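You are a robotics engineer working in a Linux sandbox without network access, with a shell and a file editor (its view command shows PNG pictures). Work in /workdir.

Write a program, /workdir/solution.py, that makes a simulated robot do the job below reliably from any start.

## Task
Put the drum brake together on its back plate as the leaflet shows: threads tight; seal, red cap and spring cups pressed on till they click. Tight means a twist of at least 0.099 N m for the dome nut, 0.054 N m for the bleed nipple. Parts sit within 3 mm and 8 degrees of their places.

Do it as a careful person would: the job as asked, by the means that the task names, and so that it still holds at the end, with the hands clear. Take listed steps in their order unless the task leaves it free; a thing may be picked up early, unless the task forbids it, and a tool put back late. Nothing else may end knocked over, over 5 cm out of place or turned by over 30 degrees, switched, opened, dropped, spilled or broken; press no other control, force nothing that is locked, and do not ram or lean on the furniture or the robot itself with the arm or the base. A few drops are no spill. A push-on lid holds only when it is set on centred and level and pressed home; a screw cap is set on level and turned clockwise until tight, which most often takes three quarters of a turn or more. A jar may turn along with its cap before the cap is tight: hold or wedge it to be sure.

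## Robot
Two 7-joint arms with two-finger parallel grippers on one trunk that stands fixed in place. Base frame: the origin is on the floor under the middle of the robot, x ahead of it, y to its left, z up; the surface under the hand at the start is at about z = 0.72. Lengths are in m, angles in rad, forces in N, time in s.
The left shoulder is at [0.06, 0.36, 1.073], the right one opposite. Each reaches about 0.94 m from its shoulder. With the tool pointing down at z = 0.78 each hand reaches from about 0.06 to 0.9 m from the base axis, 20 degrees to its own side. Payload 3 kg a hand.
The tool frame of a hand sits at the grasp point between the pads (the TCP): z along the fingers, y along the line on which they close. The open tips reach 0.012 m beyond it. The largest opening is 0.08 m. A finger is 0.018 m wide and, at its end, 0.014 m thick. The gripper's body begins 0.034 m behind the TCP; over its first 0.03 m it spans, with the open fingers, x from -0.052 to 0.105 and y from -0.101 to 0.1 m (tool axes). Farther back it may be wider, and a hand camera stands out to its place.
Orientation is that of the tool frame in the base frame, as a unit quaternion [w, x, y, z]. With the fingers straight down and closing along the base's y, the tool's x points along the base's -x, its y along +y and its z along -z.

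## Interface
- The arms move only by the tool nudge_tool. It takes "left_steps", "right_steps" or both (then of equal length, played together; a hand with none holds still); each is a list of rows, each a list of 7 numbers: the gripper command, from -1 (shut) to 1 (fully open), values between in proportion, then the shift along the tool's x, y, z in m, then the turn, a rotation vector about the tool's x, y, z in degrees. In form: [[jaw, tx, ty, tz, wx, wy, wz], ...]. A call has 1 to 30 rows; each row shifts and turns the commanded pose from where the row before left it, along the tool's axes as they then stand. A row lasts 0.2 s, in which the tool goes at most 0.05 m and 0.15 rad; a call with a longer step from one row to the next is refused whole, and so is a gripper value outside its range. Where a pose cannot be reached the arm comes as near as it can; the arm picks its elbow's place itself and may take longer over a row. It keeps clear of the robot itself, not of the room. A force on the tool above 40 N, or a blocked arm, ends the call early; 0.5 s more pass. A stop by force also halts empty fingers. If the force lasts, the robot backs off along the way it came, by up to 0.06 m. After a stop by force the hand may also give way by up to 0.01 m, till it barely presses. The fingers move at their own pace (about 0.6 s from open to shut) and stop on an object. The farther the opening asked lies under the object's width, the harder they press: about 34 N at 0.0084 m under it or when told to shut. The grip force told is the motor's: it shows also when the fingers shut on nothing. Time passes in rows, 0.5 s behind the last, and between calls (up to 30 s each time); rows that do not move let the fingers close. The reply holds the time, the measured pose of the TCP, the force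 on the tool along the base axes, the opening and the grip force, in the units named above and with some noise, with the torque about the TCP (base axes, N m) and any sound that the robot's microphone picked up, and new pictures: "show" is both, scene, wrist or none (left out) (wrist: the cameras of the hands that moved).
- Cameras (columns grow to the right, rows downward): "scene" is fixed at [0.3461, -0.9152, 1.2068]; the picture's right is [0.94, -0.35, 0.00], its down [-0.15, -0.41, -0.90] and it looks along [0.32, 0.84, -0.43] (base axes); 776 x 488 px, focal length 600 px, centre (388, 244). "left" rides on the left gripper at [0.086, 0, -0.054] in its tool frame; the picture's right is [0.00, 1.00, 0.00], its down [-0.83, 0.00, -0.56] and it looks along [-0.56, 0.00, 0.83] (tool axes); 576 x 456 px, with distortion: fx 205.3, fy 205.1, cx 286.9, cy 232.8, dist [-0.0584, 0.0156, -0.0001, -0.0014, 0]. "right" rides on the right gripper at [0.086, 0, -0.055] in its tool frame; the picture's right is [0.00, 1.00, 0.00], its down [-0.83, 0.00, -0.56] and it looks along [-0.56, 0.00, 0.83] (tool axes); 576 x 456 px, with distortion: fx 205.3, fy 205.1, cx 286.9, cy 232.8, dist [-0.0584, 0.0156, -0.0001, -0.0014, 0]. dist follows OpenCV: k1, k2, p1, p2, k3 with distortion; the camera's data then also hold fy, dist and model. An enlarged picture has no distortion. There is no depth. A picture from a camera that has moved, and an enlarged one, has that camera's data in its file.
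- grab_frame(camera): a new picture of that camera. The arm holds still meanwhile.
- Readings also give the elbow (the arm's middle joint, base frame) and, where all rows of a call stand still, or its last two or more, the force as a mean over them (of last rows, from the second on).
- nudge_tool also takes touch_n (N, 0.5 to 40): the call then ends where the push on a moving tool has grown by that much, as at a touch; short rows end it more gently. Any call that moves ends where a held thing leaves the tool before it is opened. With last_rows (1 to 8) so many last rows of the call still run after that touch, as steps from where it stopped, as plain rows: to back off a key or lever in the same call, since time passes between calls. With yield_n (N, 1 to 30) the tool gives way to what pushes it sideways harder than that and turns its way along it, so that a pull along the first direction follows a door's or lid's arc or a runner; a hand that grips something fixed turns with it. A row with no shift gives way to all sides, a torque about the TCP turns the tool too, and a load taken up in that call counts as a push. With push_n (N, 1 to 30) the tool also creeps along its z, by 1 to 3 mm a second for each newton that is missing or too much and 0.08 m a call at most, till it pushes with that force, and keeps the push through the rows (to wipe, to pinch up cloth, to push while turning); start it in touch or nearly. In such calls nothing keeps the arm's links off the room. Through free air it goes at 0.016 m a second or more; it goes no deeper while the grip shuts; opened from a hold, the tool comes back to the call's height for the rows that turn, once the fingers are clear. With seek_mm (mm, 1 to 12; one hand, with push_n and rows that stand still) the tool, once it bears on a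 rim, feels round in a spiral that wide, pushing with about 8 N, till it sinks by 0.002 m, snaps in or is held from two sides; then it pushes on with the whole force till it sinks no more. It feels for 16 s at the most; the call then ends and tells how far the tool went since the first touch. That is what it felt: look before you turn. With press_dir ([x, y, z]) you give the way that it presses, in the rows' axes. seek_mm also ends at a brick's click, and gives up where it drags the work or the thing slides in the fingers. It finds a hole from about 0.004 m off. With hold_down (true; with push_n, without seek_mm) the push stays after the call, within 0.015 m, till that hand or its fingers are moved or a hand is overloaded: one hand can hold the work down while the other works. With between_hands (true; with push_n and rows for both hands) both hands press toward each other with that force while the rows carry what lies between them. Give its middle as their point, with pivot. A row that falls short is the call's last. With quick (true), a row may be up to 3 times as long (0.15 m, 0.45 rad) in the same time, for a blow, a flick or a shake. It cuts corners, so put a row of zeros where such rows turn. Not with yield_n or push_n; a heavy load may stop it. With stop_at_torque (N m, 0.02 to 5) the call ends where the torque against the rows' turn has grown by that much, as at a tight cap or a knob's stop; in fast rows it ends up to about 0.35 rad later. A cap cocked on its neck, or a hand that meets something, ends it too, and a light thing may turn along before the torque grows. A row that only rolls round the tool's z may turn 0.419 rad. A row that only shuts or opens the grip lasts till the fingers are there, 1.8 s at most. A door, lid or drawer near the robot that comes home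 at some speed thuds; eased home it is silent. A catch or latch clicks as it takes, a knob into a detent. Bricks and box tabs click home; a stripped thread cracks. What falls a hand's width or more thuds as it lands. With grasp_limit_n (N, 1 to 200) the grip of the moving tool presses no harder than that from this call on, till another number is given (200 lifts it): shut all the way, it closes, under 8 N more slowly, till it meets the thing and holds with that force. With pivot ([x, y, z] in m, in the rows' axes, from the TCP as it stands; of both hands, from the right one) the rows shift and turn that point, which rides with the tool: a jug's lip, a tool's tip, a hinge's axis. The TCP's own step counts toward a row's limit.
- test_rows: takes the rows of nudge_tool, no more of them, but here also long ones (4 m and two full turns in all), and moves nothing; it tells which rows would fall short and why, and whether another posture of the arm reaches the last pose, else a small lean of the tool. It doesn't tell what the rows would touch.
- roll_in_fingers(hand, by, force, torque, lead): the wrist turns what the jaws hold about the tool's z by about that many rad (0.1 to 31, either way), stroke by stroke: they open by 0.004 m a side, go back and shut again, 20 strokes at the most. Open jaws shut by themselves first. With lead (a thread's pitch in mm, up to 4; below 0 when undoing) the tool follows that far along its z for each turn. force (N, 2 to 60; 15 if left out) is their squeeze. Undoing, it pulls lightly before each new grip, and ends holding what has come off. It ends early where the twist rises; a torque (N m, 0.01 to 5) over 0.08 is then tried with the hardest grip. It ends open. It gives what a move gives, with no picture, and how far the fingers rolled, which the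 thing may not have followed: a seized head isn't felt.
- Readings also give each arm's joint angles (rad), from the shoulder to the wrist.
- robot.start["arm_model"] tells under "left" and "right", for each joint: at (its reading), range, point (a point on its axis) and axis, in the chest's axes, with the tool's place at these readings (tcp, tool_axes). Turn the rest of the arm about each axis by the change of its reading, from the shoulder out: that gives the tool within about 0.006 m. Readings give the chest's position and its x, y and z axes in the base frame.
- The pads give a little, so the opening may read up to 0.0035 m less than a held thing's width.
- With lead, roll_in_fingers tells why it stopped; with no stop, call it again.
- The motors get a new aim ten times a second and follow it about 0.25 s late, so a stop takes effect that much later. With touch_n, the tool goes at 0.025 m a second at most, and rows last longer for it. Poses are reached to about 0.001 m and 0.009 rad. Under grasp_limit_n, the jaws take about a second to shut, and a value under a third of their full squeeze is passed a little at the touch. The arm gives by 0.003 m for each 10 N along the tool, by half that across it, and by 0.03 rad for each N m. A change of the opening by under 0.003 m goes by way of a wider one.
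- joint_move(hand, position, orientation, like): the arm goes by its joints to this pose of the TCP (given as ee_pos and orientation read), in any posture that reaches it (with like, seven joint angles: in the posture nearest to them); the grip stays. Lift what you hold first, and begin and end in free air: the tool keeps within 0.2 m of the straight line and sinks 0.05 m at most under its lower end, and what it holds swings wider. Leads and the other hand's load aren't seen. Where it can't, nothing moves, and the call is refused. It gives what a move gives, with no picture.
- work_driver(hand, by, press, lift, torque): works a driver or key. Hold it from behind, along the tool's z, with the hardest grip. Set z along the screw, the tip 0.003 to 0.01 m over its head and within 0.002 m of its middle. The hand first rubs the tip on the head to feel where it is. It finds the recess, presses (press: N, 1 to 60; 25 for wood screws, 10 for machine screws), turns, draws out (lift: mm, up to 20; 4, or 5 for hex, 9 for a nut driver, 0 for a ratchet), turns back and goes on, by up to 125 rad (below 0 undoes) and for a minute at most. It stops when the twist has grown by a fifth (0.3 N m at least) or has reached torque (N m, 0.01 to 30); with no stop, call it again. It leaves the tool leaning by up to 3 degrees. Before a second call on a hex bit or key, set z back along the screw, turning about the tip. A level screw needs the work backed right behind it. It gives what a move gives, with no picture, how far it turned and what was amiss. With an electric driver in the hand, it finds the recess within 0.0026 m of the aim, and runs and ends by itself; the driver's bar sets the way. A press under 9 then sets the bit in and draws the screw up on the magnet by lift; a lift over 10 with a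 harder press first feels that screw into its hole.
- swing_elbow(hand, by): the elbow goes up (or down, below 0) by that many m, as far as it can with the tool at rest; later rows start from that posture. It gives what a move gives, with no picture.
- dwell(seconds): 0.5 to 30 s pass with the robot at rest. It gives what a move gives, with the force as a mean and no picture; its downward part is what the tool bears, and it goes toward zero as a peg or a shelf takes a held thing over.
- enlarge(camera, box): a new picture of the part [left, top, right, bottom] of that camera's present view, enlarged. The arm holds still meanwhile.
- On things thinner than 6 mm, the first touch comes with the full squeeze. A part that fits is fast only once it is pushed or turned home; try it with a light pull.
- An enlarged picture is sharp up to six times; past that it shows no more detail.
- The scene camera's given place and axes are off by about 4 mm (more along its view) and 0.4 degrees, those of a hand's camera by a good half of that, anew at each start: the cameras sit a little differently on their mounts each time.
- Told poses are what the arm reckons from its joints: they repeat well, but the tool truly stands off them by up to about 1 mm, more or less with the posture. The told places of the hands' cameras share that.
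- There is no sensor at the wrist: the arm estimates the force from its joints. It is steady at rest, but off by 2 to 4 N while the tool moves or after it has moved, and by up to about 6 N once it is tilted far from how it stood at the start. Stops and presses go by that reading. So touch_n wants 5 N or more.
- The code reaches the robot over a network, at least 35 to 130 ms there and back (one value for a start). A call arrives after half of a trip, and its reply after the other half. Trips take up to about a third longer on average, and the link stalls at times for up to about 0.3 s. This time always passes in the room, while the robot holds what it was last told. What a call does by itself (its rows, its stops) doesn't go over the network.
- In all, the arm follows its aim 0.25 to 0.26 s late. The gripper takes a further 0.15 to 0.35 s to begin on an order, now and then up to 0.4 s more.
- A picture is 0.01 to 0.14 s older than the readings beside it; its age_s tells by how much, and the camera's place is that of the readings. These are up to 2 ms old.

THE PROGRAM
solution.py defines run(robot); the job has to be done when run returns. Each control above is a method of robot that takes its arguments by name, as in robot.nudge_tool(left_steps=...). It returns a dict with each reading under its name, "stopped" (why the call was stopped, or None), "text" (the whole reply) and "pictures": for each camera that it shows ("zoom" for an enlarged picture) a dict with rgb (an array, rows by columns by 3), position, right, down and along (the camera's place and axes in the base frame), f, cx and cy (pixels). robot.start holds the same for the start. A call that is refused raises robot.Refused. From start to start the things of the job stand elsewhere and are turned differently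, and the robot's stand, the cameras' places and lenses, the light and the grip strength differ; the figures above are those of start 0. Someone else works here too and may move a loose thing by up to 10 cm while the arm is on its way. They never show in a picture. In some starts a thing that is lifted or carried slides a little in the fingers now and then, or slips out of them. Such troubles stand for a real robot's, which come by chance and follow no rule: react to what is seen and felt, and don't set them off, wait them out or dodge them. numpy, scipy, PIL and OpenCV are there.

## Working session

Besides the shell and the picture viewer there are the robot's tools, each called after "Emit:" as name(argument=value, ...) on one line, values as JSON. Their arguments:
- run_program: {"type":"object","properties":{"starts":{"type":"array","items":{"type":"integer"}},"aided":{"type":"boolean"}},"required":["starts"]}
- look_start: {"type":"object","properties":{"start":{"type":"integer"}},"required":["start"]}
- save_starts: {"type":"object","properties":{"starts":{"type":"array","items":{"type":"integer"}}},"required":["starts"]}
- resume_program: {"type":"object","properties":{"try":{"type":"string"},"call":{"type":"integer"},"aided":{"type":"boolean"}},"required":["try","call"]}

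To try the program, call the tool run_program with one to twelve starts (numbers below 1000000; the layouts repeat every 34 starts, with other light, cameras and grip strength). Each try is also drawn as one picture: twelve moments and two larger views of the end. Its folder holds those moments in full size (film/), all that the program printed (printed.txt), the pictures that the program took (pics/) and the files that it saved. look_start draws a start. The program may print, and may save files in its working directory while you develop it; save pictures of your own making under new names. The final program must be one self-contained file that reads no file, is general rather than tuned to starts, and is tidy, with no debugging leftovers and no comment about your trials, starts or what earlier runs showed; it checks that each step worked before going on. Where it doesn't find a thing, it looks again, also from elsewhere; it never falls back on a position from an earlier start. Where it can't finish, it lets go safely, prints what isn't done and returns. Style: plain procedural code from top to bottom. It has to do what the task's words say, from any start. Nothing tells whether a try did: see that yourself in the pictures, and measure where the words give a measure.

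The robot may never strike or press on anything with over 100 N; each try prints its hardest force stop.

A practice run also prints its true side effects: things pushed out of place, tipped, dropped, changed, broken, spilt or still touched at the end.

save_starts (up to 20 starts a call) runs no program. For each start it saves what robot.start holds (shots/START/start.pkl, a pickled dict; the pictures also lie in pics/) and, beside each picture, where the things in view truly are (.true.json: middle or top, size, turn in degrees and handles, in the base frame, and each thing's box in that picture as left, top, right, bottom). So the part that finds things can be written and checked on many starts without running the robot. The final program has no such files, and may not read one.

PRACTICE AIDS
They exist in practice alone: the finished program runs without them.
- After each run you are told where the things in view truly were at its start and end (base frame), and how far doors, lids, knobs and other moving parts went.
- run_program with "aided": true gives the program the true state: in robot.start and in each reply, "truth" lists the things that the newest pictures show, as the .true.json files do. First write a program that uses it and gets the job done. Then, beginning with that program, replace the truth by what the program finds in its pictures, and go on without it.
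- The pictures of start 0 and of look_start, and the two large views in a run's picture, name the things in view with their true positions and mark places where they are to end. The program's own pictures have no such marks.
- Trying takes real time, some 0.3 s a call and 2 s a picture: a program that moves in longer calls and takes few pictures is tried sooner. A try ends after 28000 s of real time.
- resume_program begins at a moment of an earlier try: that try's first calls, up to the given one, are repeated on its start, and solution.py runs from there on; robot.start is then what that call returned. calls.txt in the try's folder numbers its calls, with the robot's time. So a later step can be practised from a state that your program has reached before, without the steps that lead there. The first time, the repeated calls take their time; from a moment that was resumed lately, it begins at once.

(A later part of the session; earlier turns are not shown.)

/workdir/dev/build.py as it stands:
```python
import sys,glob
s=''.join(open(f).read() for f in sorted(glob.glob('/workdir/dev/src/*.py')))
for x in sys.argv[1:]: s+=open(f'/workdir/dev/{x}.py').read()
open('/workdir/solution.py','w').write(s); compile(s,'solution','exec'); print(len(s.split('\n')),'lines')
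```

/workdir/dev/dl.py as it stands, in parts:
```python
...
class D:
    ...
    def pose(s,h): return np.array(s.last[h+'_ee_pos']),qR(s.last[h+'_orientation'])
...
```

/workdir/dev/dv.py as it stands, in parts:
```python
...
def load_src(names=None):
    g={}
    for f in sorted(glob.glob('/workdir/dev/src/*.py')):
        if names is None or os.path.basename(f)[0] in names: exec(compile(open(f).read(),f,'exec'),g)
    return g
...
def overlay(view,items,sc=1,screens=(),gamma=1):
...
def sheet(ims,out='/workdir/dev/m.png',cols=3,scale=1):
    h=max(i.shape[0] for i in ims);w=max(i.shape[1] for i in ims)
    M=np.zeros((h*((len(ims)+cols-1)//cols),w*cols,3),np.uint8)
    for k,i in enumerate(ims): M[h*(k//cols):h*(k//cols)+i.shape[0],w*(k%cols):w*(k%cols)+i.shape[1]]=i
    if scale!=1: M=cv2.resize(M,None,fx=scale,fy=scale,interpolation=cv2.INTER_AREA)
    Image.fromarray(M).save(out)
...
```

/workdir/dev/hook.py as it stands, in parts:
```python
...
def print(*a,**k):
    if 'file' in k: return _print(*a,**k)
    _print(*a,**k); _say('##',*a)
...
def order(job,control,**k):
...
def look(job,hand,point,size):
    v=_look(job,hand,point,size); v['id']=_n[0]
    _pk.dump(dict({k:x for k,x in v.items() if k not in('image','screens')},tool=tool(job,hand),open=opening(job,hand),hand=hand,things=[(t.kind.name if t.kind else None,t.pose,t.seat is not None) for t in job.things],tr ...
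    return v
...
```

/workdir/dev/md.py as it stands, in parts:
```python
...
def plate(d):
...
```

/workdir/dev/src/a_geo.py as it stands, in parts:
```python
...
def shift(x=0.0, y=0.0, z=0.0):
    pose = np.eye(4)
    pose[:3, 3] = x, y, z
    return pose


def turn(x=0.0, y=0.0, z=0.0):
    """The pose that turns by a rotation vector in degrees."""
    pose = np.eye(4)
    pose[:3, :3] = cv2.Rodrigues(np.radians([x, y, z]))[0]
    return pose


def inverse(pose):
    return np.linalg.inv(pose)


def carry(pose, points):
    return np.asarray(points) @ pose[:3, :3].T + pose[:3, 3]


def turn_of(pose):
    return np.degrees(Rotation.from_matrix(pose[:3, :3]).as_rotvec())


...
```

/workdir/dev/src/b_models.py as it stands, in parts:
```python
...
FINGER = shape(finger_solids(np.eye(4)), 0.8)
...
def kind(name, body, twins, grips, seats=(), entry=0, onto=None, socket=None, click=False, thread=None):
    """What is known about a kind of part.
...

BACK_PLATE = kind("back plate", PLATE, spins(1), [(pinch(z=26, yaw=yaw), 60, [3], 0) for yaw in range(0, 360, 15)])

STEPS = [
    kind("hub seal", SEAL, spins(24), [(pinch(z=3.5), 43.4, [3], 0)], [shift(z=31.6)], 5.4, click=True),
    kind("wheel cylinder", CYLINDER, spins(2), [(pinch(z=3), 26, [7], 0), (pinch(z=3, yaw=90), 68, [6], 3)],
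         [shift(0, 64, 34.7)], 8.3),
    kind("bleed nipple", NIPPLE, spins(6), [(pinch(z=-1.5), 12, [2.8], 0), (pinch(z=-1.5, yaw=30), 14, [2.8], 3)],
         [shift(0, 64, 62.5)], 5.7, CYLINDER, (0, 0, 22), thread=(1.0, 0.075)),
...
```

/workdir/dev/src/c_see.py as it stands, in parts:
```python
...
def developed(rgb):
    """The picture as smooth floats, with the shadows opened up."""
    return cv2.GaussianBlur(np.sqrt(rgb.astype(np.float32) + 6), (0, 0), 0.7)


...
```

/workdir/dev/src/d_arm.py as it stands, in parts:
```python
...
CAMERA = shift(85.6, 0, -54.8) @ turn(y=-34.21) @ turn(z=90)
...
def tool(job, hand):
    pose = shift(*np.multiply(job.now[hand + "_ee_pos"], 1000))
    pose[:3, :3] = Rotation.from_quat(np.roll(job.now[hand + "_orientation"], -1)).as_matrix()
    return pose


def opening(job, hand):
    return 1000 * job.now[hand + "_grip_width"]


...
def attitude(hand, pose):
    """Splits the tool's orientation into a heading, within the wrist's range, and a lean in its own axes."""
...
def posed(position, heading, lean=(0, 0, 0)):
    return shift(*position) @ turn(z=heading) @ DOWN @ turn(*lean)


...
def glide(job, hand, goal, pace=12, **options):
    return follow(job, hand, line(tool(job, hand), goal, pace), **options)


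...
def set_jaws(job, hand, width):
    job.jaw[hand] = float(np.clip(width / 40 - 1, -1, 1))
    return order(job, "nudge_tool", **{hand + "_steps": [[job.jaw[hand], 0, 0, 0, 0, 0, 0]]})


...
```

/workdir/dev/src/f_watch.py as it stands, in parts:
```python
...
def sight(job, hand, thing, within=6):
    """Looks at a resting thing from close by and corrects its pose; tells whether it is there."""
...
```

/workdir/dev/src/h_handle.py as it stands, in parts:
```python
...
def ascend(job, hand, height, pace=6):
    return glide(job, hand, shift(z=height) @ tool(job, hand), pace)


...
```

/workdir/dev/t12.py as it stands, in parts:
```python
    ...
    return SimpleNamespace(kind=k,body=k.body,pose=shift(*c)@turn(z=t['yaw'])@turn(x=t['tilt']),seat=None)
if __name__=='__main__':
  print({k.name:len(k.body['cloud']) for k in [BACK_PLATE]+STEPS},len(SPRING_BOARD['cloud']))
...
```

```bash
cd /workdir/dev; cat > sh.py <<'E'
"""sh.py run ids... : overlay the logged fits on views"""
from dv import *
g=load_src('abcd'); KIND={k.name:k for k in [g['BACK_PLATE']]+g['STEPS']}
def load(run,i):
    v=pickle.load(open(f'/workdir/runs/{run}/v{i:04d}.pkl','rb')); v['image']=developed(v['rgb'])
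    v['screens']=[(FINGER,v['tool']@turn(z=s)@shift(y=v['open']/2)) for s in (0,180)]; return v
def fits(run):
    out=[]
    with open(f'/workdir/runs/{run}/fits.pkl','rb') as f:
        while True:
            try: out.append(pickle.load(f))
            except EOFError: return out
if __name__=='__main__':
    run=sys.argv[1]; F=fits(run); ims=[]
    for a in sys.argv[2:]:
        i=int(a.rstrip('r')); v=load(run,i)
        im=overlay(v,[] if a[-1]=='r' else [(KIND[f['name']].body,f['pose']) for f in F if i in f['ids']],gamma=.75)
        cv2.putText(im,a,(5,20),0,.6,(255,255,0),2); ims.append(im)
    sheet(ims,cols=min(3,len(ims)) if len(ims)!=4 else 2)
E
grep -n 'fit ' ../runs/011_start0/log.txt | tail -22 | cut -c1-130
```

```text
223:   fit back plate v[202, 201] sight_plate met 0.67 step [-0.13 -0.48 -0.58  0.03  0.02 -0.12] at [667.08 -45.99 719.22] 0.4s
234:   fit anchor link v[212] sight met 0.69 step [-0.49  0.01  0.52 -0.16  0.08  0.4 ] at [729.57 -42.5  759.42] 0.4s
239:   fit dome nut v[215] sight met 0.75 step [-0.7   0.52 -0.26 -0.01  0.09 -0.69] at [ 482.3  -147.48  727.74] 0.4s
247:   fit dome nut v[223] sight_held met 0.69 step [ 0.16  0.24 -0.43 -0.05 -0.    0.22] at [ 482.74 -147.65  750.01] 0.3s
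249:   fit dome nut v[225] sight_held met 0.63 step [-0.03  0.16 -0.12 -0.17  0.18  0.3 ] at [731.05 -61.41 786.99] 0.3s
250:   fit back plate v[226, 225] sight_plate met 0.64 step [-0.32  0.5  -0.03 -0.18  0.13 -0.01] at [666.76 -45.49 719.2 ] 0.3s
257:   fit dome nut v[233] sight_held met 0.64 step [-0.01  0.28 -0.2   0.16 -0.1  -0.16] at [731.27 -62.67 777.89] 0.5s
258:   fit back plate v[234, 233] sight_plate met 0.62 step [ 0.28 -0.32  0.35  0.08 -0.02  0.17] at [667.04 -45.81 719.55] 0.4s
275:   fit dome nut v[247] sight met 0.11 step [-1.47 -1.61 -0.4  -0.01 -0.02 -9.86] at [729.92 -64.67 769.15] 0.3s
280:   fit dome nut v[250] sight met 0.65 step [ 0.08  1.08 -0.57 -0.03  0.04 -0.28] at [ 645.08 -261.92  736.43] 0.2s
287:   fit dome nut v[257] sight_held met 0.64 step [ 0.07 -0.   -0.14  0.    0.    0.04] at [ 645.16 -262.32  758.09] 0.2s
289:   fit dome nut v[259] sight_held met 0.66 step [-0.01  0.04 -0.08 -0.41 -0.17 -0.07] at [729.07 -20.98 787.91] 0.3s
290:   fit back plate v[260, 259] sight_plate met 0.13 step [-3.78  2.88 -0.36  0.01 -0.02  0.58] at [663.26 -42.93 719.19] 0.2s
297:   fit adjuster strut v[265] sight met 0.67 step [-2.04 -0.75 -0.77 -0.36  0.44 -0.16] at [530.51  40.88 728.09] 0.2s
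302:   fit adjuster strut v[270] sight_held met 0.76 step [-0.    0.39 -0.16 -0.27 -0.04  0.22] at [530.52  41.18 750.02] 0.1s
305:   fit adjuster strut v[273] sight_held met 0.69 step [ 0.11 -0.09  0.11 -0.89  1.05 -0.17] at [632.98 -47.47 783.37] 0.1s
306:   fit back plate v[274, 273] sight_plate met 0.14 step [ 1.67  1.11 -0.59  0.58  0.24  1.04] at [668.7  -44.7  718.96] 0.3s
321:   fit spring cup v[283] sight met 0.72 step [-0.22 -0.28 -1.02 -0.03  0.12  0.24] at [ 535.78 -395.28  737.98] 0.1s
327:   fit spring cup v[289] sight_held met 0.73 step [ 0.2   0.16 -0.    1.48  1.29 -0.44] at [ 535.65 -394.78  759.57] 0.1s
329:   fit spring cup v[291] sight_held met 0.67 step [-0.05 -0.11  0.08 -0.05 -0.13 -0.64] at [ 673.31 -112.91  793.47] 0.2s
330:   fit back plate v[292, 291] sight_plate met 0.18 step [-2.42  4.98 -0.93 -0.53  0.15 -0.38] at [664.61 -40.83 718.62] 0.3s
337:   fit spring cup v[297] sight met 0.15 step [ 2.22  0.3   0.46  0.11 -0.05 -4.5 ] at [ 675.53 -112.61  793.93] 0.1s
```

```bash
cd /workdir/dev; python3 sh.py 011_start0 233 234 247r 260r 212 24; grep -n 'c23[5-9]\|c240' ../runs/011_start0/log.txt | cut -c1-90
```

```text
259:c235 t387 nudge right_steps=3 [731.9 -64.9 785.9] F [-1.3 -0.1  2. ] w13.4 right joint
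260:c236 t388 nudge right_steps=3 [731.1 -63.7 785.9] F [-1.5  0.   1.2] w13.4 right joint
261:c237 t389 nudge right_steps=3 [731.8 -63.8 786.3] F [0.3 0.1 0.9] w13.4 right joints a
262:c238 t390 nudge right_steps=3 [730.8 -64.4 786.2] F [0.3 0.3 2.1] w13.4 right joints a
263:c239 t392 nudge right_steps=3 [731.9 -64.2 786. ] F [ 0.3 -0.3  1.7] w13.4 right joint
264:c240 t393 nudge right_steps=3 [731.1 -64.  785.4] F [-0.1  1.6  1.5] w13.4 right joint
```

View /workdir/dev/m.png

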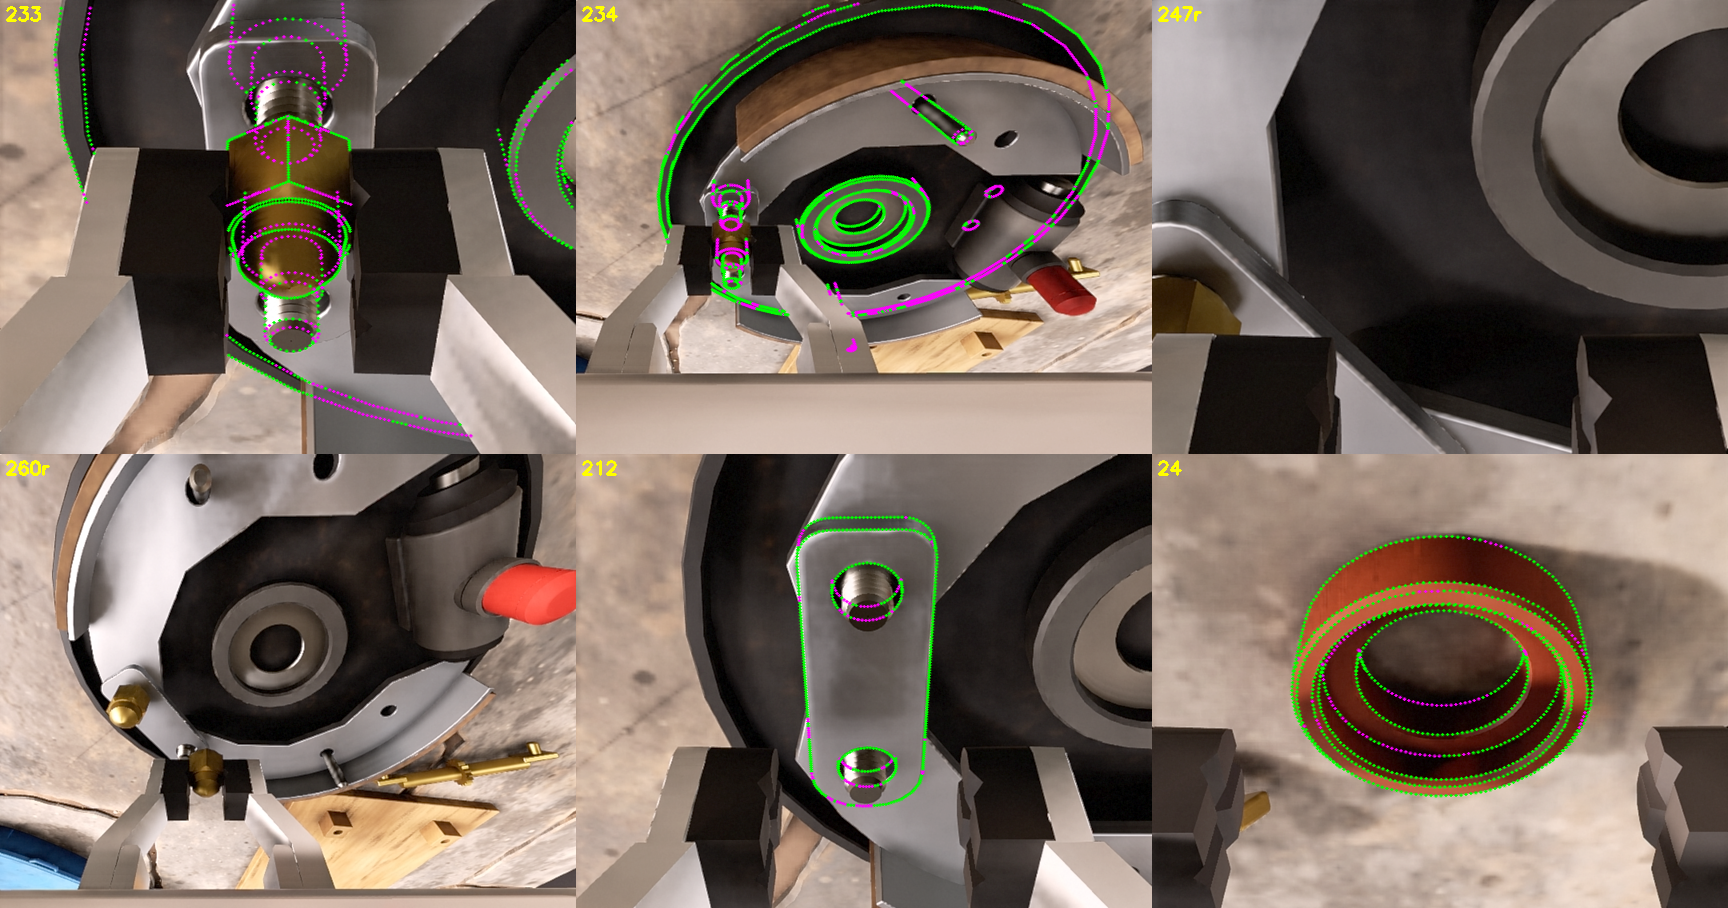

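```bash
cd /workdir/dev; sed -n '238,246p' ../runs/011_start0/calls.txt | cut -c1-200; cat > res.py <<'E'

def _resume(robot,run,vid,hand):
    v=_pk.load(open(f'/workdir/runs/{run}/v{vid:04d}.pkl','rb')); KIND={k.name:k for k in [BACK_PLATE]+STEPS}
    job=SimpleNamespace(robot=robot,now=dict(robot.start),jaw=dict(left=1,right=1),held=None,busy=hand,camera=dict(left=CAMERA,right=CAMERA),things=[],shunned=lambda h,p:0)
    job.camera[v['hand']]=inverse(v['tool'])@v['pose']
    st=_pk.load(open(f'/workdir/shots/{run.split("start")[1]}/start.pkl','rb')); job.lens=st['pictures']
    robot.start['pictures']=st['pictures']
    for n,p,s in v['things']:
        if n: job.things.append(SimpleNamespace(kind=KIND[n],body=KIND[n].body,pose=p,seat=True if s else None))
    job.plate=job.things[[t.kind for t in job.things].index(BACK_PLATE)]
    for t in job.things:
        if t.seat: t.seat=inverse(job.plate.pose)@t.pose
    return job
E
cat > exp.py <<'E'

def run(robot):
    job=_resume(robot,'011_start0',234,'right'); hand='right'; job.jaw[hand]=-1
    for i in range(16):
        r=order(job,'roll_in_fingers',hand=hand,by=2.6,force=15,torque=0.13,lead=1.25)
        print(i,r['text'].split('\n')[-3:], tool(job,hand)[:3,3], np.round(r['right_moment'],3), r.get('right_joint angles'))
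        v=look(job,hand,carry(tool(job,hand),(0,0,10)),60)
        if r['stopped']: break
E
python3 build.py hook res exp
```

```text
238 390.3 s nudge_tool
239 391.5 s nudge_tool
240 392.7 s nudge_tool
241 394.2 s nudge_tool
242 457.3 s roll_in_fingers
243 489.3 s roll_in_fingers
244 491.4 s roll_in_fingers
245 492.6 s nudge_tool
246 494.2 s nudge_tool
1066 lines
```

Emit:
resume_program(try="011_start0", call=241, aided=true)

```text
start 0: the program ran to its end; ended at 528 s after 12 calls; force stops 0; side effects: none; picture: runs/012_start0/film.png
truly, at the start (base frame, m): brake back plate middle [0.681, -0.092, 0.75], turned 95.0 degrees; brake shoe middle [0.576, 0.311, 0.744], turned 84.0 degrees; steady spring middle [0.655, -0.332, 0.736], turned -26.0 degrees; brake shoe middle [0.566, 0.219, 0.744], turned -96.0 degrees; steady spring middle [0.483, -0.062, 0.727], turned -6.0 degrees; adjuster strut middle [0.531, 0.04, 0.729], turned 19.0 degrees; anchor link middle [0.594, -0.449, 0.741], turned -92.0 degrees; wheel cylinder middle [0.467, -0.205, 0.742], turned -165.0 degrees; dome nut middle [0.483, -0.148, 0.728], turned 121.0 degrees; spring cup middle [0.536, -0.395, 0.739], turned -92.0 degrees; dome nut middle [0.645, -0.263, 0.737], turned 8.0 degrees; spring cup middle [0.534, -0.457, 0.739], turned -92.0 degrees; bleed nipple middle [0.448, -0.385, 0.731], turned -38.0 degrees; dust cap middle [0.809, -0.448, 0.727], turned -2.0 degrees; hub seal middle [0.444, -0.011, 0.726], turned 166.0 degrees; spring board middle [0.597, -0.366, 0.729], turned -92.0 degrees
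truly, at the end (base frame, m): brake back plate middle [0.695, -0.061, 0.75], turned 114.0 degrees; brake shoe middle [0.716, -0.102, 0.757], turned -65.0 degrees; steady spring middle [0.655, -0.332, 0.736], turned -26.0 degrees; brake shoe middle [0.678, -0.018, 0.757], turned 114.0 degrees; steady spring middle [0.483, -0.062, 0.727], turned -6.0 degrees; adjuster strut middle [0.531, 0.04, 0.729], turned 19.0 degrees; anchor link middle [0.752, -0.035, 0.761], turned 114.0 degrees; wheel cylinder middle [0.636, -0.086, 0.756], turned -66.0 degrees; dome nut middle [0.761, -0.054, 0.774], turned 111.0 degrees; spring cup middle [0.536, -0.395, 0.739], turned -92.0 degrees; dome nut middle [0.645, -0.263, 0.737], turned 8.0 degrees; spring cup middle [0.534, -0.457, 0.739], turned -92.0 degrees; bleed nipple middle [0.46, -0.409, 0.726], turned -166.0 degrees; dust cap middle [0.637, -0.086, 0.785], turned 52.0 degrees; hub seal middle [0.397, -0.031, 0.726], turned 58.0 degrees; pebble middle [0.95, -0.227, 0.725], turned 53.0 degrees
0 ['chest axes: [[1.0, 0.0, 0.0], [0.0, 1.0, 0.0], [0.0, 0.0, 1.0]]', 'fingers rolled: 2.601', 'strokes: 2'] [731.6 -64.4 782.5] [-0.08 -0.11 -0.05] [0.452, 0.963, -0.052, 1.342, 0.066, 0.841, 1.36]
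1 ['chest axes: [[1.0, 0.0, 0.0], [0.0, 1.0, 0.0], [0.0, 0.0, 1.0]]', 'fingers rolled: 2.601', 'strokes: 2'] [732.3 -65.3 782. ] [-0.02 -0.02  0.01] [0.529, 0.97, -0.157, 1.344, 0.187, 0.841, 1.787]
2 ['chest axes: [[1.0, 0.0, 0.0], [0.0, 1.0, 0.0], [0.0, 0.0, 1.0]]', 'fingers rolled: 2.601', 'strokes: 3'] [731.2 -64.2 781.9] [ 0.07 -0.04 -0.14] [0.473, 0.962, -0.079, 1.351, 0.099, 0.833, 1.299]
3 ['chest axes: [[1.0, 0.0, 0.0], [0.0, 1.0, 0.0], [0.0, 0.0, 1.0]]', 'fingers rolled: 2.601', 'strokes: 2'] [731.3 -64.3 781.9] [ 0.03 -0.05  0.  ] [0.543, 0.967, -0.173, 1.353, 0.213, 0.836, 1.73]
4 ['chest axes: [[1.0, 0.0, 0.0], [0.0, 1.0, 0.0], [0.0, 0.0, 1.0]]', 'fingers rolled: 2.601', 'strokes: 3'] [731.4 -64.9 781.1] [-0.04 -0.09 -0.05] [0.478, 0.962, -0.089, 1.354, 0.117, 0.827, 1.243]
5 ['fingers rolled: 0.698', 'strokes: 1', 'stopped: the grip shut on nothing'] [730.3 -65.  782.6] [ 0.18 -0.24 -0.01] [0.297, 0.969, 0.155, 1.34, -0.168, 0.855, -0.047]
```

```bash
cd /workdir/dev; touch ../runs/012_start0/fits.pkl; python3 sh.py 012_start0 2r 4r 6r 8r 10r 12r; cut -c1-200 ../runs/012_start0/log.txt | grep ^c
```

```text
c1 t403 roll_ by=2.6 force=15 torque=0.13 lead=1.25 [731.6 -64.4 782.5] F [-1.  -0.2  0.6] w22.8 fingers rolled: 2.601 | strokes: 2
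c3 t419 roll_ by=2.6 force=15 torque=0.13 lead=1.25 [732.3 -65.3 782. ] F [-0.8  0.5  0.3] w22.6 fingers rolled: 2.601 | strokes: 2
c5 t442 roll_ by=2.6 force=15 torque=0.13 lead=1.25 [731.2 -64.2 781.9] F [-0.2 -1.2  0.2] w22.6 fingers rolled: 2.601 | strokes: 3
c7 t458 roll_ by=2.6 force=15 torque=0.13 lead=1.25 [731.3 -64.3 781.9] F [-0.1 -0.2  1.1] w23.5 fingers rolled: 2.601 | strokes: 2
c9 t482 roll_ by=2.6 force=15 torque=0.13 lead=1.25 [731.4 -64.9 781.1] F [-0.2  0.6  0.3] w22.6 fingers rolled: 2.601 | strokes: 3
c11 t528 roll_ by=2.6 force=15 torque=0.13 lead=1.25 [730.3 -65.  782.6] F [-2.2 -1.4  0.9] w0.0 fingers rolled: 0.698 | strokes: 1 | stopped: the grip shut on nothing
```

View /workdir/dev/m.png

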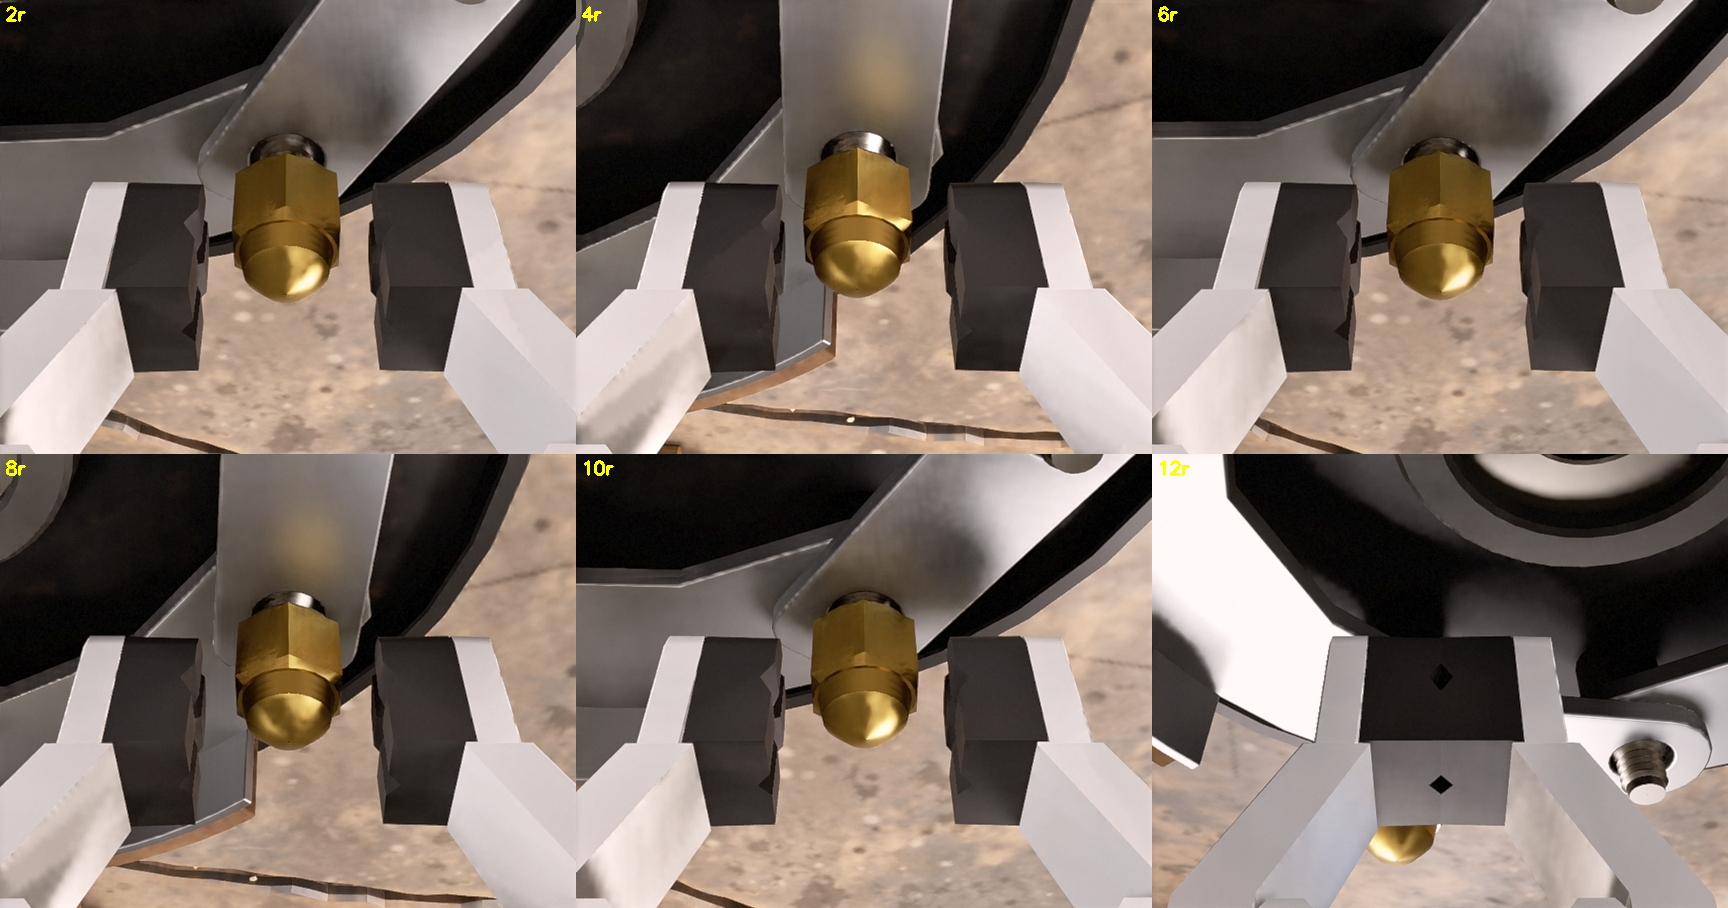

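```bash
cd /workdir/runs/012_start0; ls film; tail -14 calls.txt; cat printed.txt | tail -3 | cut -c1-300; ls
```

```text
00_0s.png
01_27s.png
02_49s.png
03_75s.png
04_101s.png
05_129s.png
06_154s.png
07_201s.png
08_255s.png
09_325s.png
10_403s.png
11_528s.png
240 392.7 s nudge_tool
241 394.2 s nudge_tool
242 402.6 s roll_in_fingers
243 402.7 s enlarge
244 418.6 s roll_in_fingers
245 418.7 s enlarge
246 441.5 s roll_in_fingers
247 441.6 s enlarge
248 457.8 s roll_in_fingers
249 457.9 s enlarge
250 482.2 s roll_in_fingers
251 482.3 s enlarge
252 528.2 s roll_in_fingers
253 528.3 s enlarge
3 ['chest axes: [[1.0, 0.0, 0.0], [0.0, 1.0, 0.0], [0.0, 0.0, 1.0]]', 'fingers rolled: 2.601', 'strokes: 2'] [731.3 -64.3 781.9] [ 0.03 -0.05  0.  ] [0.543, 0.967, -0.173, 1.353, 0.213, 0.836, 1.73]
4 ['chest axes: [[1.0, 0.0, 0.0], [0.0, 1.0, 0.0], [0.0, 0.0, 1.0]]', 'fingers rolled: 2.601', 'strokes: 3'] [731.4 -64.9 781.1] [-0.04 -0.09 -0.05] [0.478, 0.962, -0.089, 1.354, 0.117, 0.827, 1.243]
5 ['fingers rolled: 0.698', 'strokes: 1', 'stopped: the grip shut on nothing'] [730.3 -65.  782.6] [ 0.18 -0.24 -0.01] [0.297, 0.969, 0.155, 1.34, -0.168, 0.855, -0.047]
calls.txt
film
film.png
fits.pkl
log.txt
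pics
printed.txt
solution.py
v0002.pkl
v0004.pkl
v0006.pkl
v0008.pkl
v0010.pkl
v0012.pkl
```

```bash
cd /workdir/dev; cat > exp.py <<'E'

def run(robot):
    job=_resume(robot,'011_start0',234,'right'); hand='right'; job.jaw[hand]=22.6/40-1
    def mom():
        r=order(job,'dwell',seconds=1.0)
        return {k:v for k,v in r.items() if k.startswith('right') and ('moment' in k or 'mean' in k or 'gripper_force' in k)}
    print(order(job,'dwell',seconds=1.0)['text'])
    v=look(job,hand,carry(tool(job,hand),(0,0,10)),60)
    base=tool(job,hand)
    glide(job,hand,base@turn(z=-60)); print('open',mom())
    set_jaws(job,hand,0); print('shut',mom())
    for i in range(14):
        r=order(job,'nudge_tool',right_steps=[[-1,0,0,0,0,0,3.0]]*4,stop_at_torque=0.15)
        print(i,round(turn_of(inverse(base)@tool(job,hand))[2],1),r['right_moment'],opening(job,hand),r['stopped'],mom())
        if i%3==2 or r['stopped']: v=look(job,hand,carry(tool(job,hand),(0,0,10)),60)
E
python3 build.py hook res exp
```

```text
1073 lines
```

Emit:
resume_program(try="012_start0", call=251, aided=true)

```text
start 0: the program ran to its end; ended at 533 s after 38 calls; force stops 0; side effects: db nut0 is still touched; picture: runs/013_start0/film.png
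truly, at the start (base frame, m): brake back plate middle [0.681, -0.092, 0.75], turned 95.0 degrees; brake shoe middle [0.576, 0.311, 0.744], turned 84.0 degrees; steady spring middle [0.655, -0.332, 0.736], turned -26.0 degrees; brake shoe middle [0.566, 0.219, 0.744], turned -96.0 degrees; steady spring middle [0.483, -0.062, 0.727], turned -6.0 degrees; adjuster strut middle [0.531, 0.04, 0.729], turned 19.0 degrees; anchor link middle [0.594, -0.449, 0.741], turned -92.0 degrees; wheel cylinder middle [0.467, -0.205, 0.742], turned -165.0 degrees; dome nut middle [0.483, -0.148, 0.728], turned 121.0 degrees; spring cup middle [0.536, -0.395, 0.739], turned -92.0 degrees; dome nut middle [0.645, -0.263, 0.737], turned 8.0 degrees; spring cup middle [0.534, -0.457, 0.739], turned -92.0 degrees; bleed nipple middle [0.448, -0.385, 0.731], turned -38.0 degrees; dust cap middle [0.809, -0.448, 0.727], turned -2.0 degrees; hub seal middle [0.444, -0.011, 0.726], turned 166.0 degrees; spring board middle [0.597, -0.366, 0.729], turned -92.0 degrees
truly, at the end (base frame, m): brake back plate middle [0.667, -0.047, 0.75], turned 92.0 degrees; brake shoe middle [0.671, -0.093, 0.757], turned -88.0 degrees; steady spring middle [0.655, -0.332, 0.736], turned -26.0 degrees; brake shoe middle [0.669, -0.001, 0.757], turned 92.0 degrees; steady spring middle [0.483, -0.062, 0.727], turned -6.0 degrees; adjuster strut middle [0.531, 0.04, 0.729], turned 19.0 degrees; anchor link middle [0.73, -0.045, 0.761], turned 92.0 degrees; wheel cylinder middle [0.604, -0.049, 0.756], turned -88.0 degrees; dome nut middle [0.731, -0.066, 0.774], turned -5.0 degrees; spring cup middle [0.536, -0.395, 0.739], turned -92.0 degrees; dome nut middle [0.645, -0.263, 0.737], turned 8.0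 degrees; spring cup middle [0.534, -0.457, 0.739], turned -92.0 degrees; bleed nipple middle [0.46, -0.409, 0.726], turned -166.0 degrees; dust cap middle [0.605, -0.049, 0.785], turned 30.0 degrees; hub seal middle [0.397, -0.031, 0.726], turned 58.0 degrees; pebble middle [0.95, -0.227, 0.725], turned 53.0 degrees
orce: 0.1
right_joint angles: [0.478, 0.962, -0.089, 1.354, 0.117, 0.827, 1.243]
right_elbow: [0.3349, -0.2251, 1.186]
chest position: [-0.0, 0.0001, 1.073]
chest axes: [[1.0, 0.0, 0.0], [0.0, 1.0, 0.0], [0.0, 0.0, 1.0]]
open {'right_mean force': [-0.52, -0.28, 0.64], 'right_moment': [0.09, -0.03, -0.07], 'right_gripper_force': 0.0}
shut {'right_mean force': [-1.48, 2.04, 0.2], 'right_moment': [0.0, -0.11, -0.07], 'right_gripper_force': 33.4}
0 -48.3 [0.07, -0.25, -0.06] 13.2 None {'right_mean force': [-3.34, 0.35, 0.77], 'right_moment': [0.04, -0.19, -0.02], 'right_gripper_force': 34.4}
1 -36.0 [-0.03, 0.02, -0.08] 13.2 None {'right_mean force': [-0.36, 0.0, 1.09], 'right_moment': [-0.06, -0.04, -0.06], 'right_gripper_force': 33.9}
2 -24.1 [0.05, -0.08, -0.01] 13.2 None {'right_mean force': [-1.15, -0.09, -0.31], 'right_moment': [0.02, -0.07, 0.03], 'right_gripper_force': 34.2}
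3 -12.2 [-0.05, 0.18, -0.04] 13.2 None {'right_mean force': [1.24, 1.19, 1.03], 'right_moment': [-0.06, 0.21, -0.06], 'right_gripper_force': 33.9}
4 -0.0 [0.04, -0.1, -0.08] 13.2 None {'right_mean force': [1.34, 2.22, 0.26], 'right_moment': [0.01, -0.1, -0.06], 'right_gripper_force': 33.8}
5 11.8 [0.17, -0.03, -0.05] 13.2 None {'right_mean force': [1.97, 0.46, 0.07], 'right_moment': [0.14, -0.06, -0.03], 'right_gripper_force': 34.1}
6 23.6 [0.18, 0.06, -0.03] 13.2 None {'right_mean force': [0.81, -0.92, 0.78], 'right_moment': [0.2, 0.08, -0.04], 'right_gripper_force': 34.0}
7 35.9 [0.0, -0.05, -0.02] 13.2 None {'right_mean force': [-1.15, 0.82, -0.39], 'right_moment': [0.01, -0.04, -0.01], 'right_gripper_force': 33.6}
8 47.8 [0.01, -0.03, -0.02] 13.2 None {'right_mean force': [1.72, 2.71, 1.38], 'right_moment': [0.04, -0.04, -0.02], 'right_gripper_force': 33.9}
9 60.0 [0.14, -0.01, -0.09] 13.2 None {'right_mean force': [-1.81, -1.76, 0.69], 'right_moment': [0.16, -0.14, -0.06], 'right_gripper_force': 33.9}
10 71.7 [0.13, 0.07, -0.04] 13.2 None {'right_mean force': [-0.77, -4.45, 0.76], 'right_moment': [0.11, 0.02, -0.02], 'right_gripper_force': 34.0}
11 73.6 [0.16, 0.07, -0.03] 13.2 None {'right_mean force': [0.77, -5.41, -0.38], 'right_moment': [0.17, 0.04, -0.03], 'right_gripper_force': 33.7}
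12 73.6 [0.15, 0.02, -0.03] 13.2 None {'right_mean force': [0.66, -5.2, -0.31], 'right_moment': [0.16, 0.03, -0.04], 'right_gripper_force': 34.0}
13 73.6 [0.17, 0.01, -0.04] 13.2 None {'right_mean force': [0.75, -5.27, -0.11], 'right_moment': [0.15, 0.0, -0.04], 'right_gripper_force': 34.4}
```

```bash
cd /workdir/dev; cat > exp.py <<'E'

def run(robot):
    job=_resume(robot,'011_start0',234,'right'); hand='right'; job.jaw[hand]=22.6/40-1
    order(job,'dwell',seconds=0.5)
    base=tool(job,hand); total=0; stop=0
    for s in range(8):
        glide(job,hand,shift(z=tool(job,hand)[2,3]-base[2,3])@base@turn(z=-120))
        set_jaws(job,hand,0); out=[]
        for i in range(10):
            r=order(job,'nudge_tool',right_steps=[[-1,0,0,0.001*3/360,0,0,3.0]]*4,stop_at_torque=0.12)
            out.append(f"{turn_of(inverse(base)@tool(job,hand))[2]:.0f}:{r['right_moment'][2]:.2f}/{opening(job,hand):.1f}"+('S' if r['stopped'] else '')+('CRACK' if 'crack' in r['text'] else ''))
        print(s,' '.join(out),tool(job,hand)[:3,3],r['right_force'])
        set_jaws(job,hand,23)
        v=look(job,hand,carry(tool(job,hand),(0,0,10)),60)
        stop+=any('S' in o for o in out)
        if stop>1: break
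E
python3 build.py hook res exp
```

```text
1074 lines
```

Emit:
resume_program(try="012_start0", call=251, aided=true)

```text
start 0: the program ran to its end; ended at 653 s after 113 calls; force stops 0; side effects: none; picture: runs/014_start0/film.png
truly, at the start (base frame, m): brake back plate middle [0.681, -0.092, 0.75], turned 95.0 degrees; brake shoe middle [0.576, 0.311, 0.744], turned 84.0 degrees; steady spring middle [0.655, -0.332, 0.736], turned -26.0 degrees; brake shoe middle [0.566, 0.219, 0.744], turned -96.0 degrees; steady spring middle [0.483, -0.062, 0.727], turned -6.0 degrees; adjuster strut middle [0.531, 0.04, 0.729], turned 19.0 degrees; anchor link middle [0.594, -0.449, 0.741], turned -92.0 degrees; wheel cylinder middle [0.467, -0.205, 0.742], turned -165.0 degrees; dome nut middle [0.483, -0.148, 0.728], turned 121.0 degrees; spring cup middle [0.536, -0.395, 0.739], turned -92.0 degrees; dome nut middle [0.645, -0.263, 0.737], turned 8.0 degrees; spring cup middle [0.534, -0.457, 0.739], turned -92.0 degrees; bleed nipple middle [0.448, -0.385, 0.731], turned -38.0 degrees; dust cap middle [0.809, -0.448, 0.727], turned -2.0 degrees; hub seal middle [0.444, -0.011, 0.726], turned 166.0 degrees; spring board middle [0.597, -0.366, 0.729], turned -92.0 degrees
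truly, at the end (base frame, m): brake back plate middle [0.668, -0.046, 0.75], turned 93.0 degrees; brake shoe middle [0.672, -0.092, 0.757], turned -87.0 degrees; steady spring middle [0.655, -0.332, 0.736], turned -26.0 degrees; brake shoe middle [0.669, -0.001, 0.757], turned 93.0 degrees; steady spring middle [0.483, -0.062, 0.727], turned -6.0 degrees; adjuster strut middle [0.531, 0.04, 0.729], turned 19.0 degrees; anchor link middle [0.731, -0.043, 0.761], turned 93.0 degrees; wheel cylinder middle [0.604, -0.049, 0.756], turned -87.0 degrees; dome nut middle [0.732, -0.064, 0.771], turned -15.0 degrees; spring cup middle [0.536, -0.395, 0.739], turned -92.0 degrees; dome nut middle [0.645, -0.263, 0.737], turned 8.0 degrees; spring cup middle [0.534, -0.457, 0.739], turned -92.0 degrees; bleed nipple middle [0.46, -0.409, 0.726], turned -166.0 degrees; dust cap middle [0.605, -0.05, 0.785], turned 31.0 degrees; hub seal middle [0.397, -0.031, 0.726], turned 58.0 degrees; pebble middle [0.95, -0.227, 0.725], turned 53.0 degrees
0 -108:-0.16/13.2 -96:-0.08/13.2 -84:-0.02/13.2 -72:-0.01/13.2 -60:-0.12/13.2 -48:0.02/13.2 -36:-0.09/13.2 -24:-0.02/13.2 -12:-0.02/13.2 -0:-0.11/13.2 [731.1 -64.4 780.2] [2.8, 4.2, 0.8]
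1 -108:-0.05/13.2 -96:0.01/13.2 -84:-0.05/13.2 -72:-0.08/13.2 -60:-0.09/13.2 -48:-0.01/13.2 -36:-0.05/13.2 -24:0.00/13.2 -12:0.03/13.2 0:-0.03/13.2 [731.2 -64.4 780.7] [1.5, 2.4, 0.9]
2 -108:-0.02/13.2 -96:-0.01/13.2 -84:-0.02/13.2 -72:-0.03/13.2 -60:-0.07/13.2 -48:-0.13/13.2 -36:-0.06/13.2 -24:-0.03/13.2 -12:0.03/13.2 -0:-0.04/13.2 [730.9 -64.  780.2] [-2.3, 1.8, 0.8]
3 -108:-0.07/13.2 -96:0.01/13.2 -84:-0.09/13.2 -72:-0.10/13.2 -60:-0.09/13.2 -48:0.01/13.2 -36:-0.02/13.2 -24:0.00/13.2 -12:-0.06/13.2 0:-0.09/13.2 [731.1 -64.3 780.1] [3.1, 2.9, 0.4]
4 -108:0.00/13.2 -96:-0.08/13.2 -84:-0.13/13.2 -72:-0.04/13.2 -60:-0.03/13.2 -48:0.02/13.2 -36:0.01/13.2 -24:0.04/13.2 -12:-0.07/13.2 -0:-0.06/13.2 [731.3 -64.7 780.7] [2.6, 0.4, -0.5]
5 -108:0.02/13.2 -96:-0.01/13.2 -84:-0.10/13.2 -72:-0.05/13.2 -60:-0.03/13.2 -48:0.00/13.2 -36:-0.02/13.2 -24:0.06/13.2 -12:-0.08/13.2 0:-0.02/13.2 [731.2 -64.7 780.5] [0.6, -1.0, 1.3]
6 -108:-0.06/13.2 -96:-0.02/13.2 -84:0.02/13.2 -72:-0.11/13.2 -60:-0.03/13.2 -48:0.04/13.2 -36:-0.08/13.2 -24:-0.07/13.2 -12:0.01/13.2 0:0.00/13.2 [731.5 -64.9 780.5] [0.3, -1.3, 2.4]
7 -108:0.09/13.2 -106:-0.10/13.2S -105:0.02/13.2S -104:-0.05/13.2S -103:-0.08/13.2S -101:-0.14/13.2S -99:-0.02/13.2S -98:-0.06/13.2S -97:-0.06/13.2S -96:0.02/13.2S [731.4 -64.7 780.5] [-0.7, -1.1, 1.1]
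```

```bash
cd /workdir/dev; grep -n 'stopped' ../runs/014_start0/log.txt | head -2 | cut -c1-250; cat > exp.py <<'E'

def run(robot):
    job=_resume(robot,'011_start0',234,'right'); hand='right'; job.jaw[hand]=-1
    order(job,'dwell',seconds=0.5)
    base=tool(job,hand)
    for T in (0.05,0.08,0.1,0.12,0.15,0.18,0.21,0.25,0.3,0.35,0.4,0.5,0.6,0.8):
        r=order(job,'nudge_tool',right_steps=[[-1,0,0,0,0,0,1.0]]*30,stop_at_torque=T)
        print(T,f"{turn_of(inverse(base)@tool(job,hand))[2]:.1f}:{r['right_moment'][2]:.2f}/{opening(job,hand):.1f}",r['stopped'],[l for l in r['text'].split('\n') if 'sound' in l or 'crack' in l],r['right_force'])
        if 'crack' in r['text']: break
    set_jaws(job,hand,23)
E
python3 build.py hook res exp
```

```text
103:c103 t644 nudge right_steps=4 stop_at_torque=0.12 [731.3 -64.8 780.5] F [-1.5 -0.3  0.7] w13.2 stopped in row 3 (right hand): the torque grew by the amount asked; the commanded pose is now the measured one
104:c104 t645 nudge right_steps=4 stop_at_torque=0.12 [731.3 -64.9 780.5] F [ 0.2 -1.2  1.9] w13.2 stopped in row 2 (right hand): the torque grew by the amount asked; the commanded pose is now the measured one
1068 lines
```

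Emit:
resume_program(try="014_start0", call=353, aided=true)

```text
start 0: the program ran to its end; ended at 706 s after 16 calls; force stops 0; side effects: none; picture: runs/015_start0/film.png
truly, at the start (base frame, m): brake back plate middle [0.681, -0.092, 0.75], turned 95.0 degrees; brake shoe middle [0.576, 0.311, 0.744], turned 84.0 degrees; steady spring middle [0.655, -0.332, 0.736], turned -26.0 degrees; brake shoe middle [0.566, 0.219, 0.744], turned -96.0 degrees; steady spring middle [0.483, -0.062, 0.727], turned -6.0 degrees; adjuster strut middle [0.531, 0.04, 0.729], turned 19.0 degrees; anchor link middle [0.594, -0.449, 0.741], turned -92.0 degrees; wheel cylinder middle [0.467, -0.205, 0.742], turned -165.0 degrees; dome nut middle [0.483, -0.148, 0.728], turned 121.0 degrees; spring cup middle [0.536, -0.395, 0.739], turned -92.0 degrees; dome nut middle [0.645, -0.263, 0.737], turned 8.0 degrees; spring cup middle [0.534, -0.457, 0.739], turned -92.0 degrees; bleed nipple middle [0.448, -0.385, 0.731], turned -38.0 degrees; dust cap middle [0.809, -0.448, 0.727], turned -2.0 degrees; hub seal middle [0.444, -0.011, 0.726], turned 166.0 degrees; spring board middle [0.597, -0.366, 0.729], turned -92.0 degrees
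truly, at the end (base frame, m): brake back plate middle [0.667, -0.047, 0.75], turned 92.0 degrees; brake shoe middle [0.671, -0.091, 0.757], turned -89.0 degrees; steady spring middle [0.655, -0.332, 0.736], turned -26.0 degrees; brake shoe middle [0.669, -0.001, 0.757], turned 92.0 degrees; steady spring middle [0.483, -0.062, 0.727], turned -6.0 degrees; adjuster strut middle [0.531, 0.04, 0.729], turned 19.0 degrees; anchor link middle [0.73, -0.044, 0.761], turned 91.0 degrees; wheel cylinder middle [0.604, -0.048, 0.756], turned -88.0 degrees; dome nut middle [0.731, -0.065, 0.771], turned -23.0 degrees; spring cup middle [0.536, -0.395, 0.739], turned -92.0 degrees; dome nut middle [0.645, -0.263, 0.737], turned 8.0 degrees; spring cup middle [0.534, -0.457, 0.739], turned -92.0 degrees; bleed nipple middle [0.46, -0.409, 0.726], turned -166.0 degrees; dust cap middle [0.605, -0.049, 0.785], turned 30.0 degrees; hub seal middle [0.397, -0.031, 0.726], turned 58.0 degrees; pebble middle [0.95, -0.227, 0.725], turned 53.0 degrees
0.05 0.3:-0.04/13.2 stopped in row 2 (right hand): the torque grew by the amount asked; the commanded pose is now the measured one [] [-1.5, -1.2, 1.1]
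0.08 0.5:-0.10/13.2 stopped in row 3 (right hand): the torque grew by the amount asked; the commanded pose is now the measured one [] [-2.6, -0.2, 0.6]
0.1 1.0:-0.16/13.2 stopped in row 3 (right hand): the torque grew by the amount asked; the commanded pose is now the measured one [] [-1.6, -1.3, 0.8]
0.12 5.8:-0.06/13.2 stopped in row 7 (right hand): the torque grew by the amount asked; the commanded pose is now the measured one [] [0.0, -0.3, 1.0]
0.15 6.7:-0.02/13.2 stopped in row 3 (right hand): the torque grew by the amount asked; the commanded pose is now the measured one [] [0.4, -0.7, -0.6]
0.18 7.2:-0.04/13.2 stopped in row 3 (right hand): the torque grew by the amount asked; the commanded pose is now the measured one [] [-0.3, 0.3, 0.9]
0.21 8.5:-0.01/13.2 stopped in row 3 (right hand): the torque grew by the amount asked; the commanded pose is now the measured one [] [0.3, -1.1, 1.4]
0.25 13.3:0.12/13.2 stopped in row 7 (right hand): the torque grew by the amount asked; the commanded pose is now the measured one [] [-0.4, -1.0, 0.9]
0.3 43.1:0.20/14.9 None [] [-0.1, -0.5, 1.4]
0.35 73.3:-0.10/13.2 None [] [-0.2, 0.7, 1.6]
0.4 103.1:0.11/14.6 None [] [1.7, -0.2, -0.2]
0.5 133.6:-0.18/13.4 None [] [-0.1, -0.9, 1.3]
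0.6 163.3:0.00/14.6 None [] [-0.1, 0.9, 1.0]
0.8 -177.2:-0.14/14.4 None [] [10.2, -0.5, 0.8]
```

```bash
cd /workdir/dev
cat > exp.py <<'E'

def run(robot):
    job=_resume(robot,'011_start0',24,'right'); hand='right'; job.jaw[hand]=55/40-1
    order(job,'dwell',seconds=0.5)
    base=tool(job,hand); c=carry(base,(0,0,11))
    for w in (42,40,37):
        set_jaws(job,hand,w); print(w,opening(job,hand),job.now['right_gripper_force']); look(job,hand,c,60); set_jaws(job,hand,55)
    for f in (2,4):
        order(job,'nudge_tool',right_steps=[[-1,0,0,0,0,0,0]],grasp_limit_n=f); order(job,'dwell',seconds=1); print('limit',f,opening(job,hand),job.now['right_gripper_force']); set_jaws(job,hand,55)
    order(job,'nudge_tool',right_steps=[[job.jaw[hand],0,0,0,0,0,0]],grasp_limit_n=200)
    ascend(job,hand,20); set_jaws(job,hand,12)
    seal=[t for t in job.things if t.kind.name=='hub seal'][0]; sight(job,hand,seal)
    goal=posed(seal.pose[:3,3],attitude(hand,base)[0])@shift(0,19.3,-1.6-12)
    glide(job,hand,shift(z=14)@goal); glide(job,hand,goal,2,touch_n=6)
    look(job,hand,seal.pose[:3,3],60)
    set_jaws(job,hand,0); print('wall',opening(job,hand)); look(job,hand,seal.pose[:3,3],60)
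    ascend(job,hand,20); look(job,hand,seal.pose[:3,3]+[0,0,20],60)
E
python3 build.py hook res exp
```

```text
1075 lines
```

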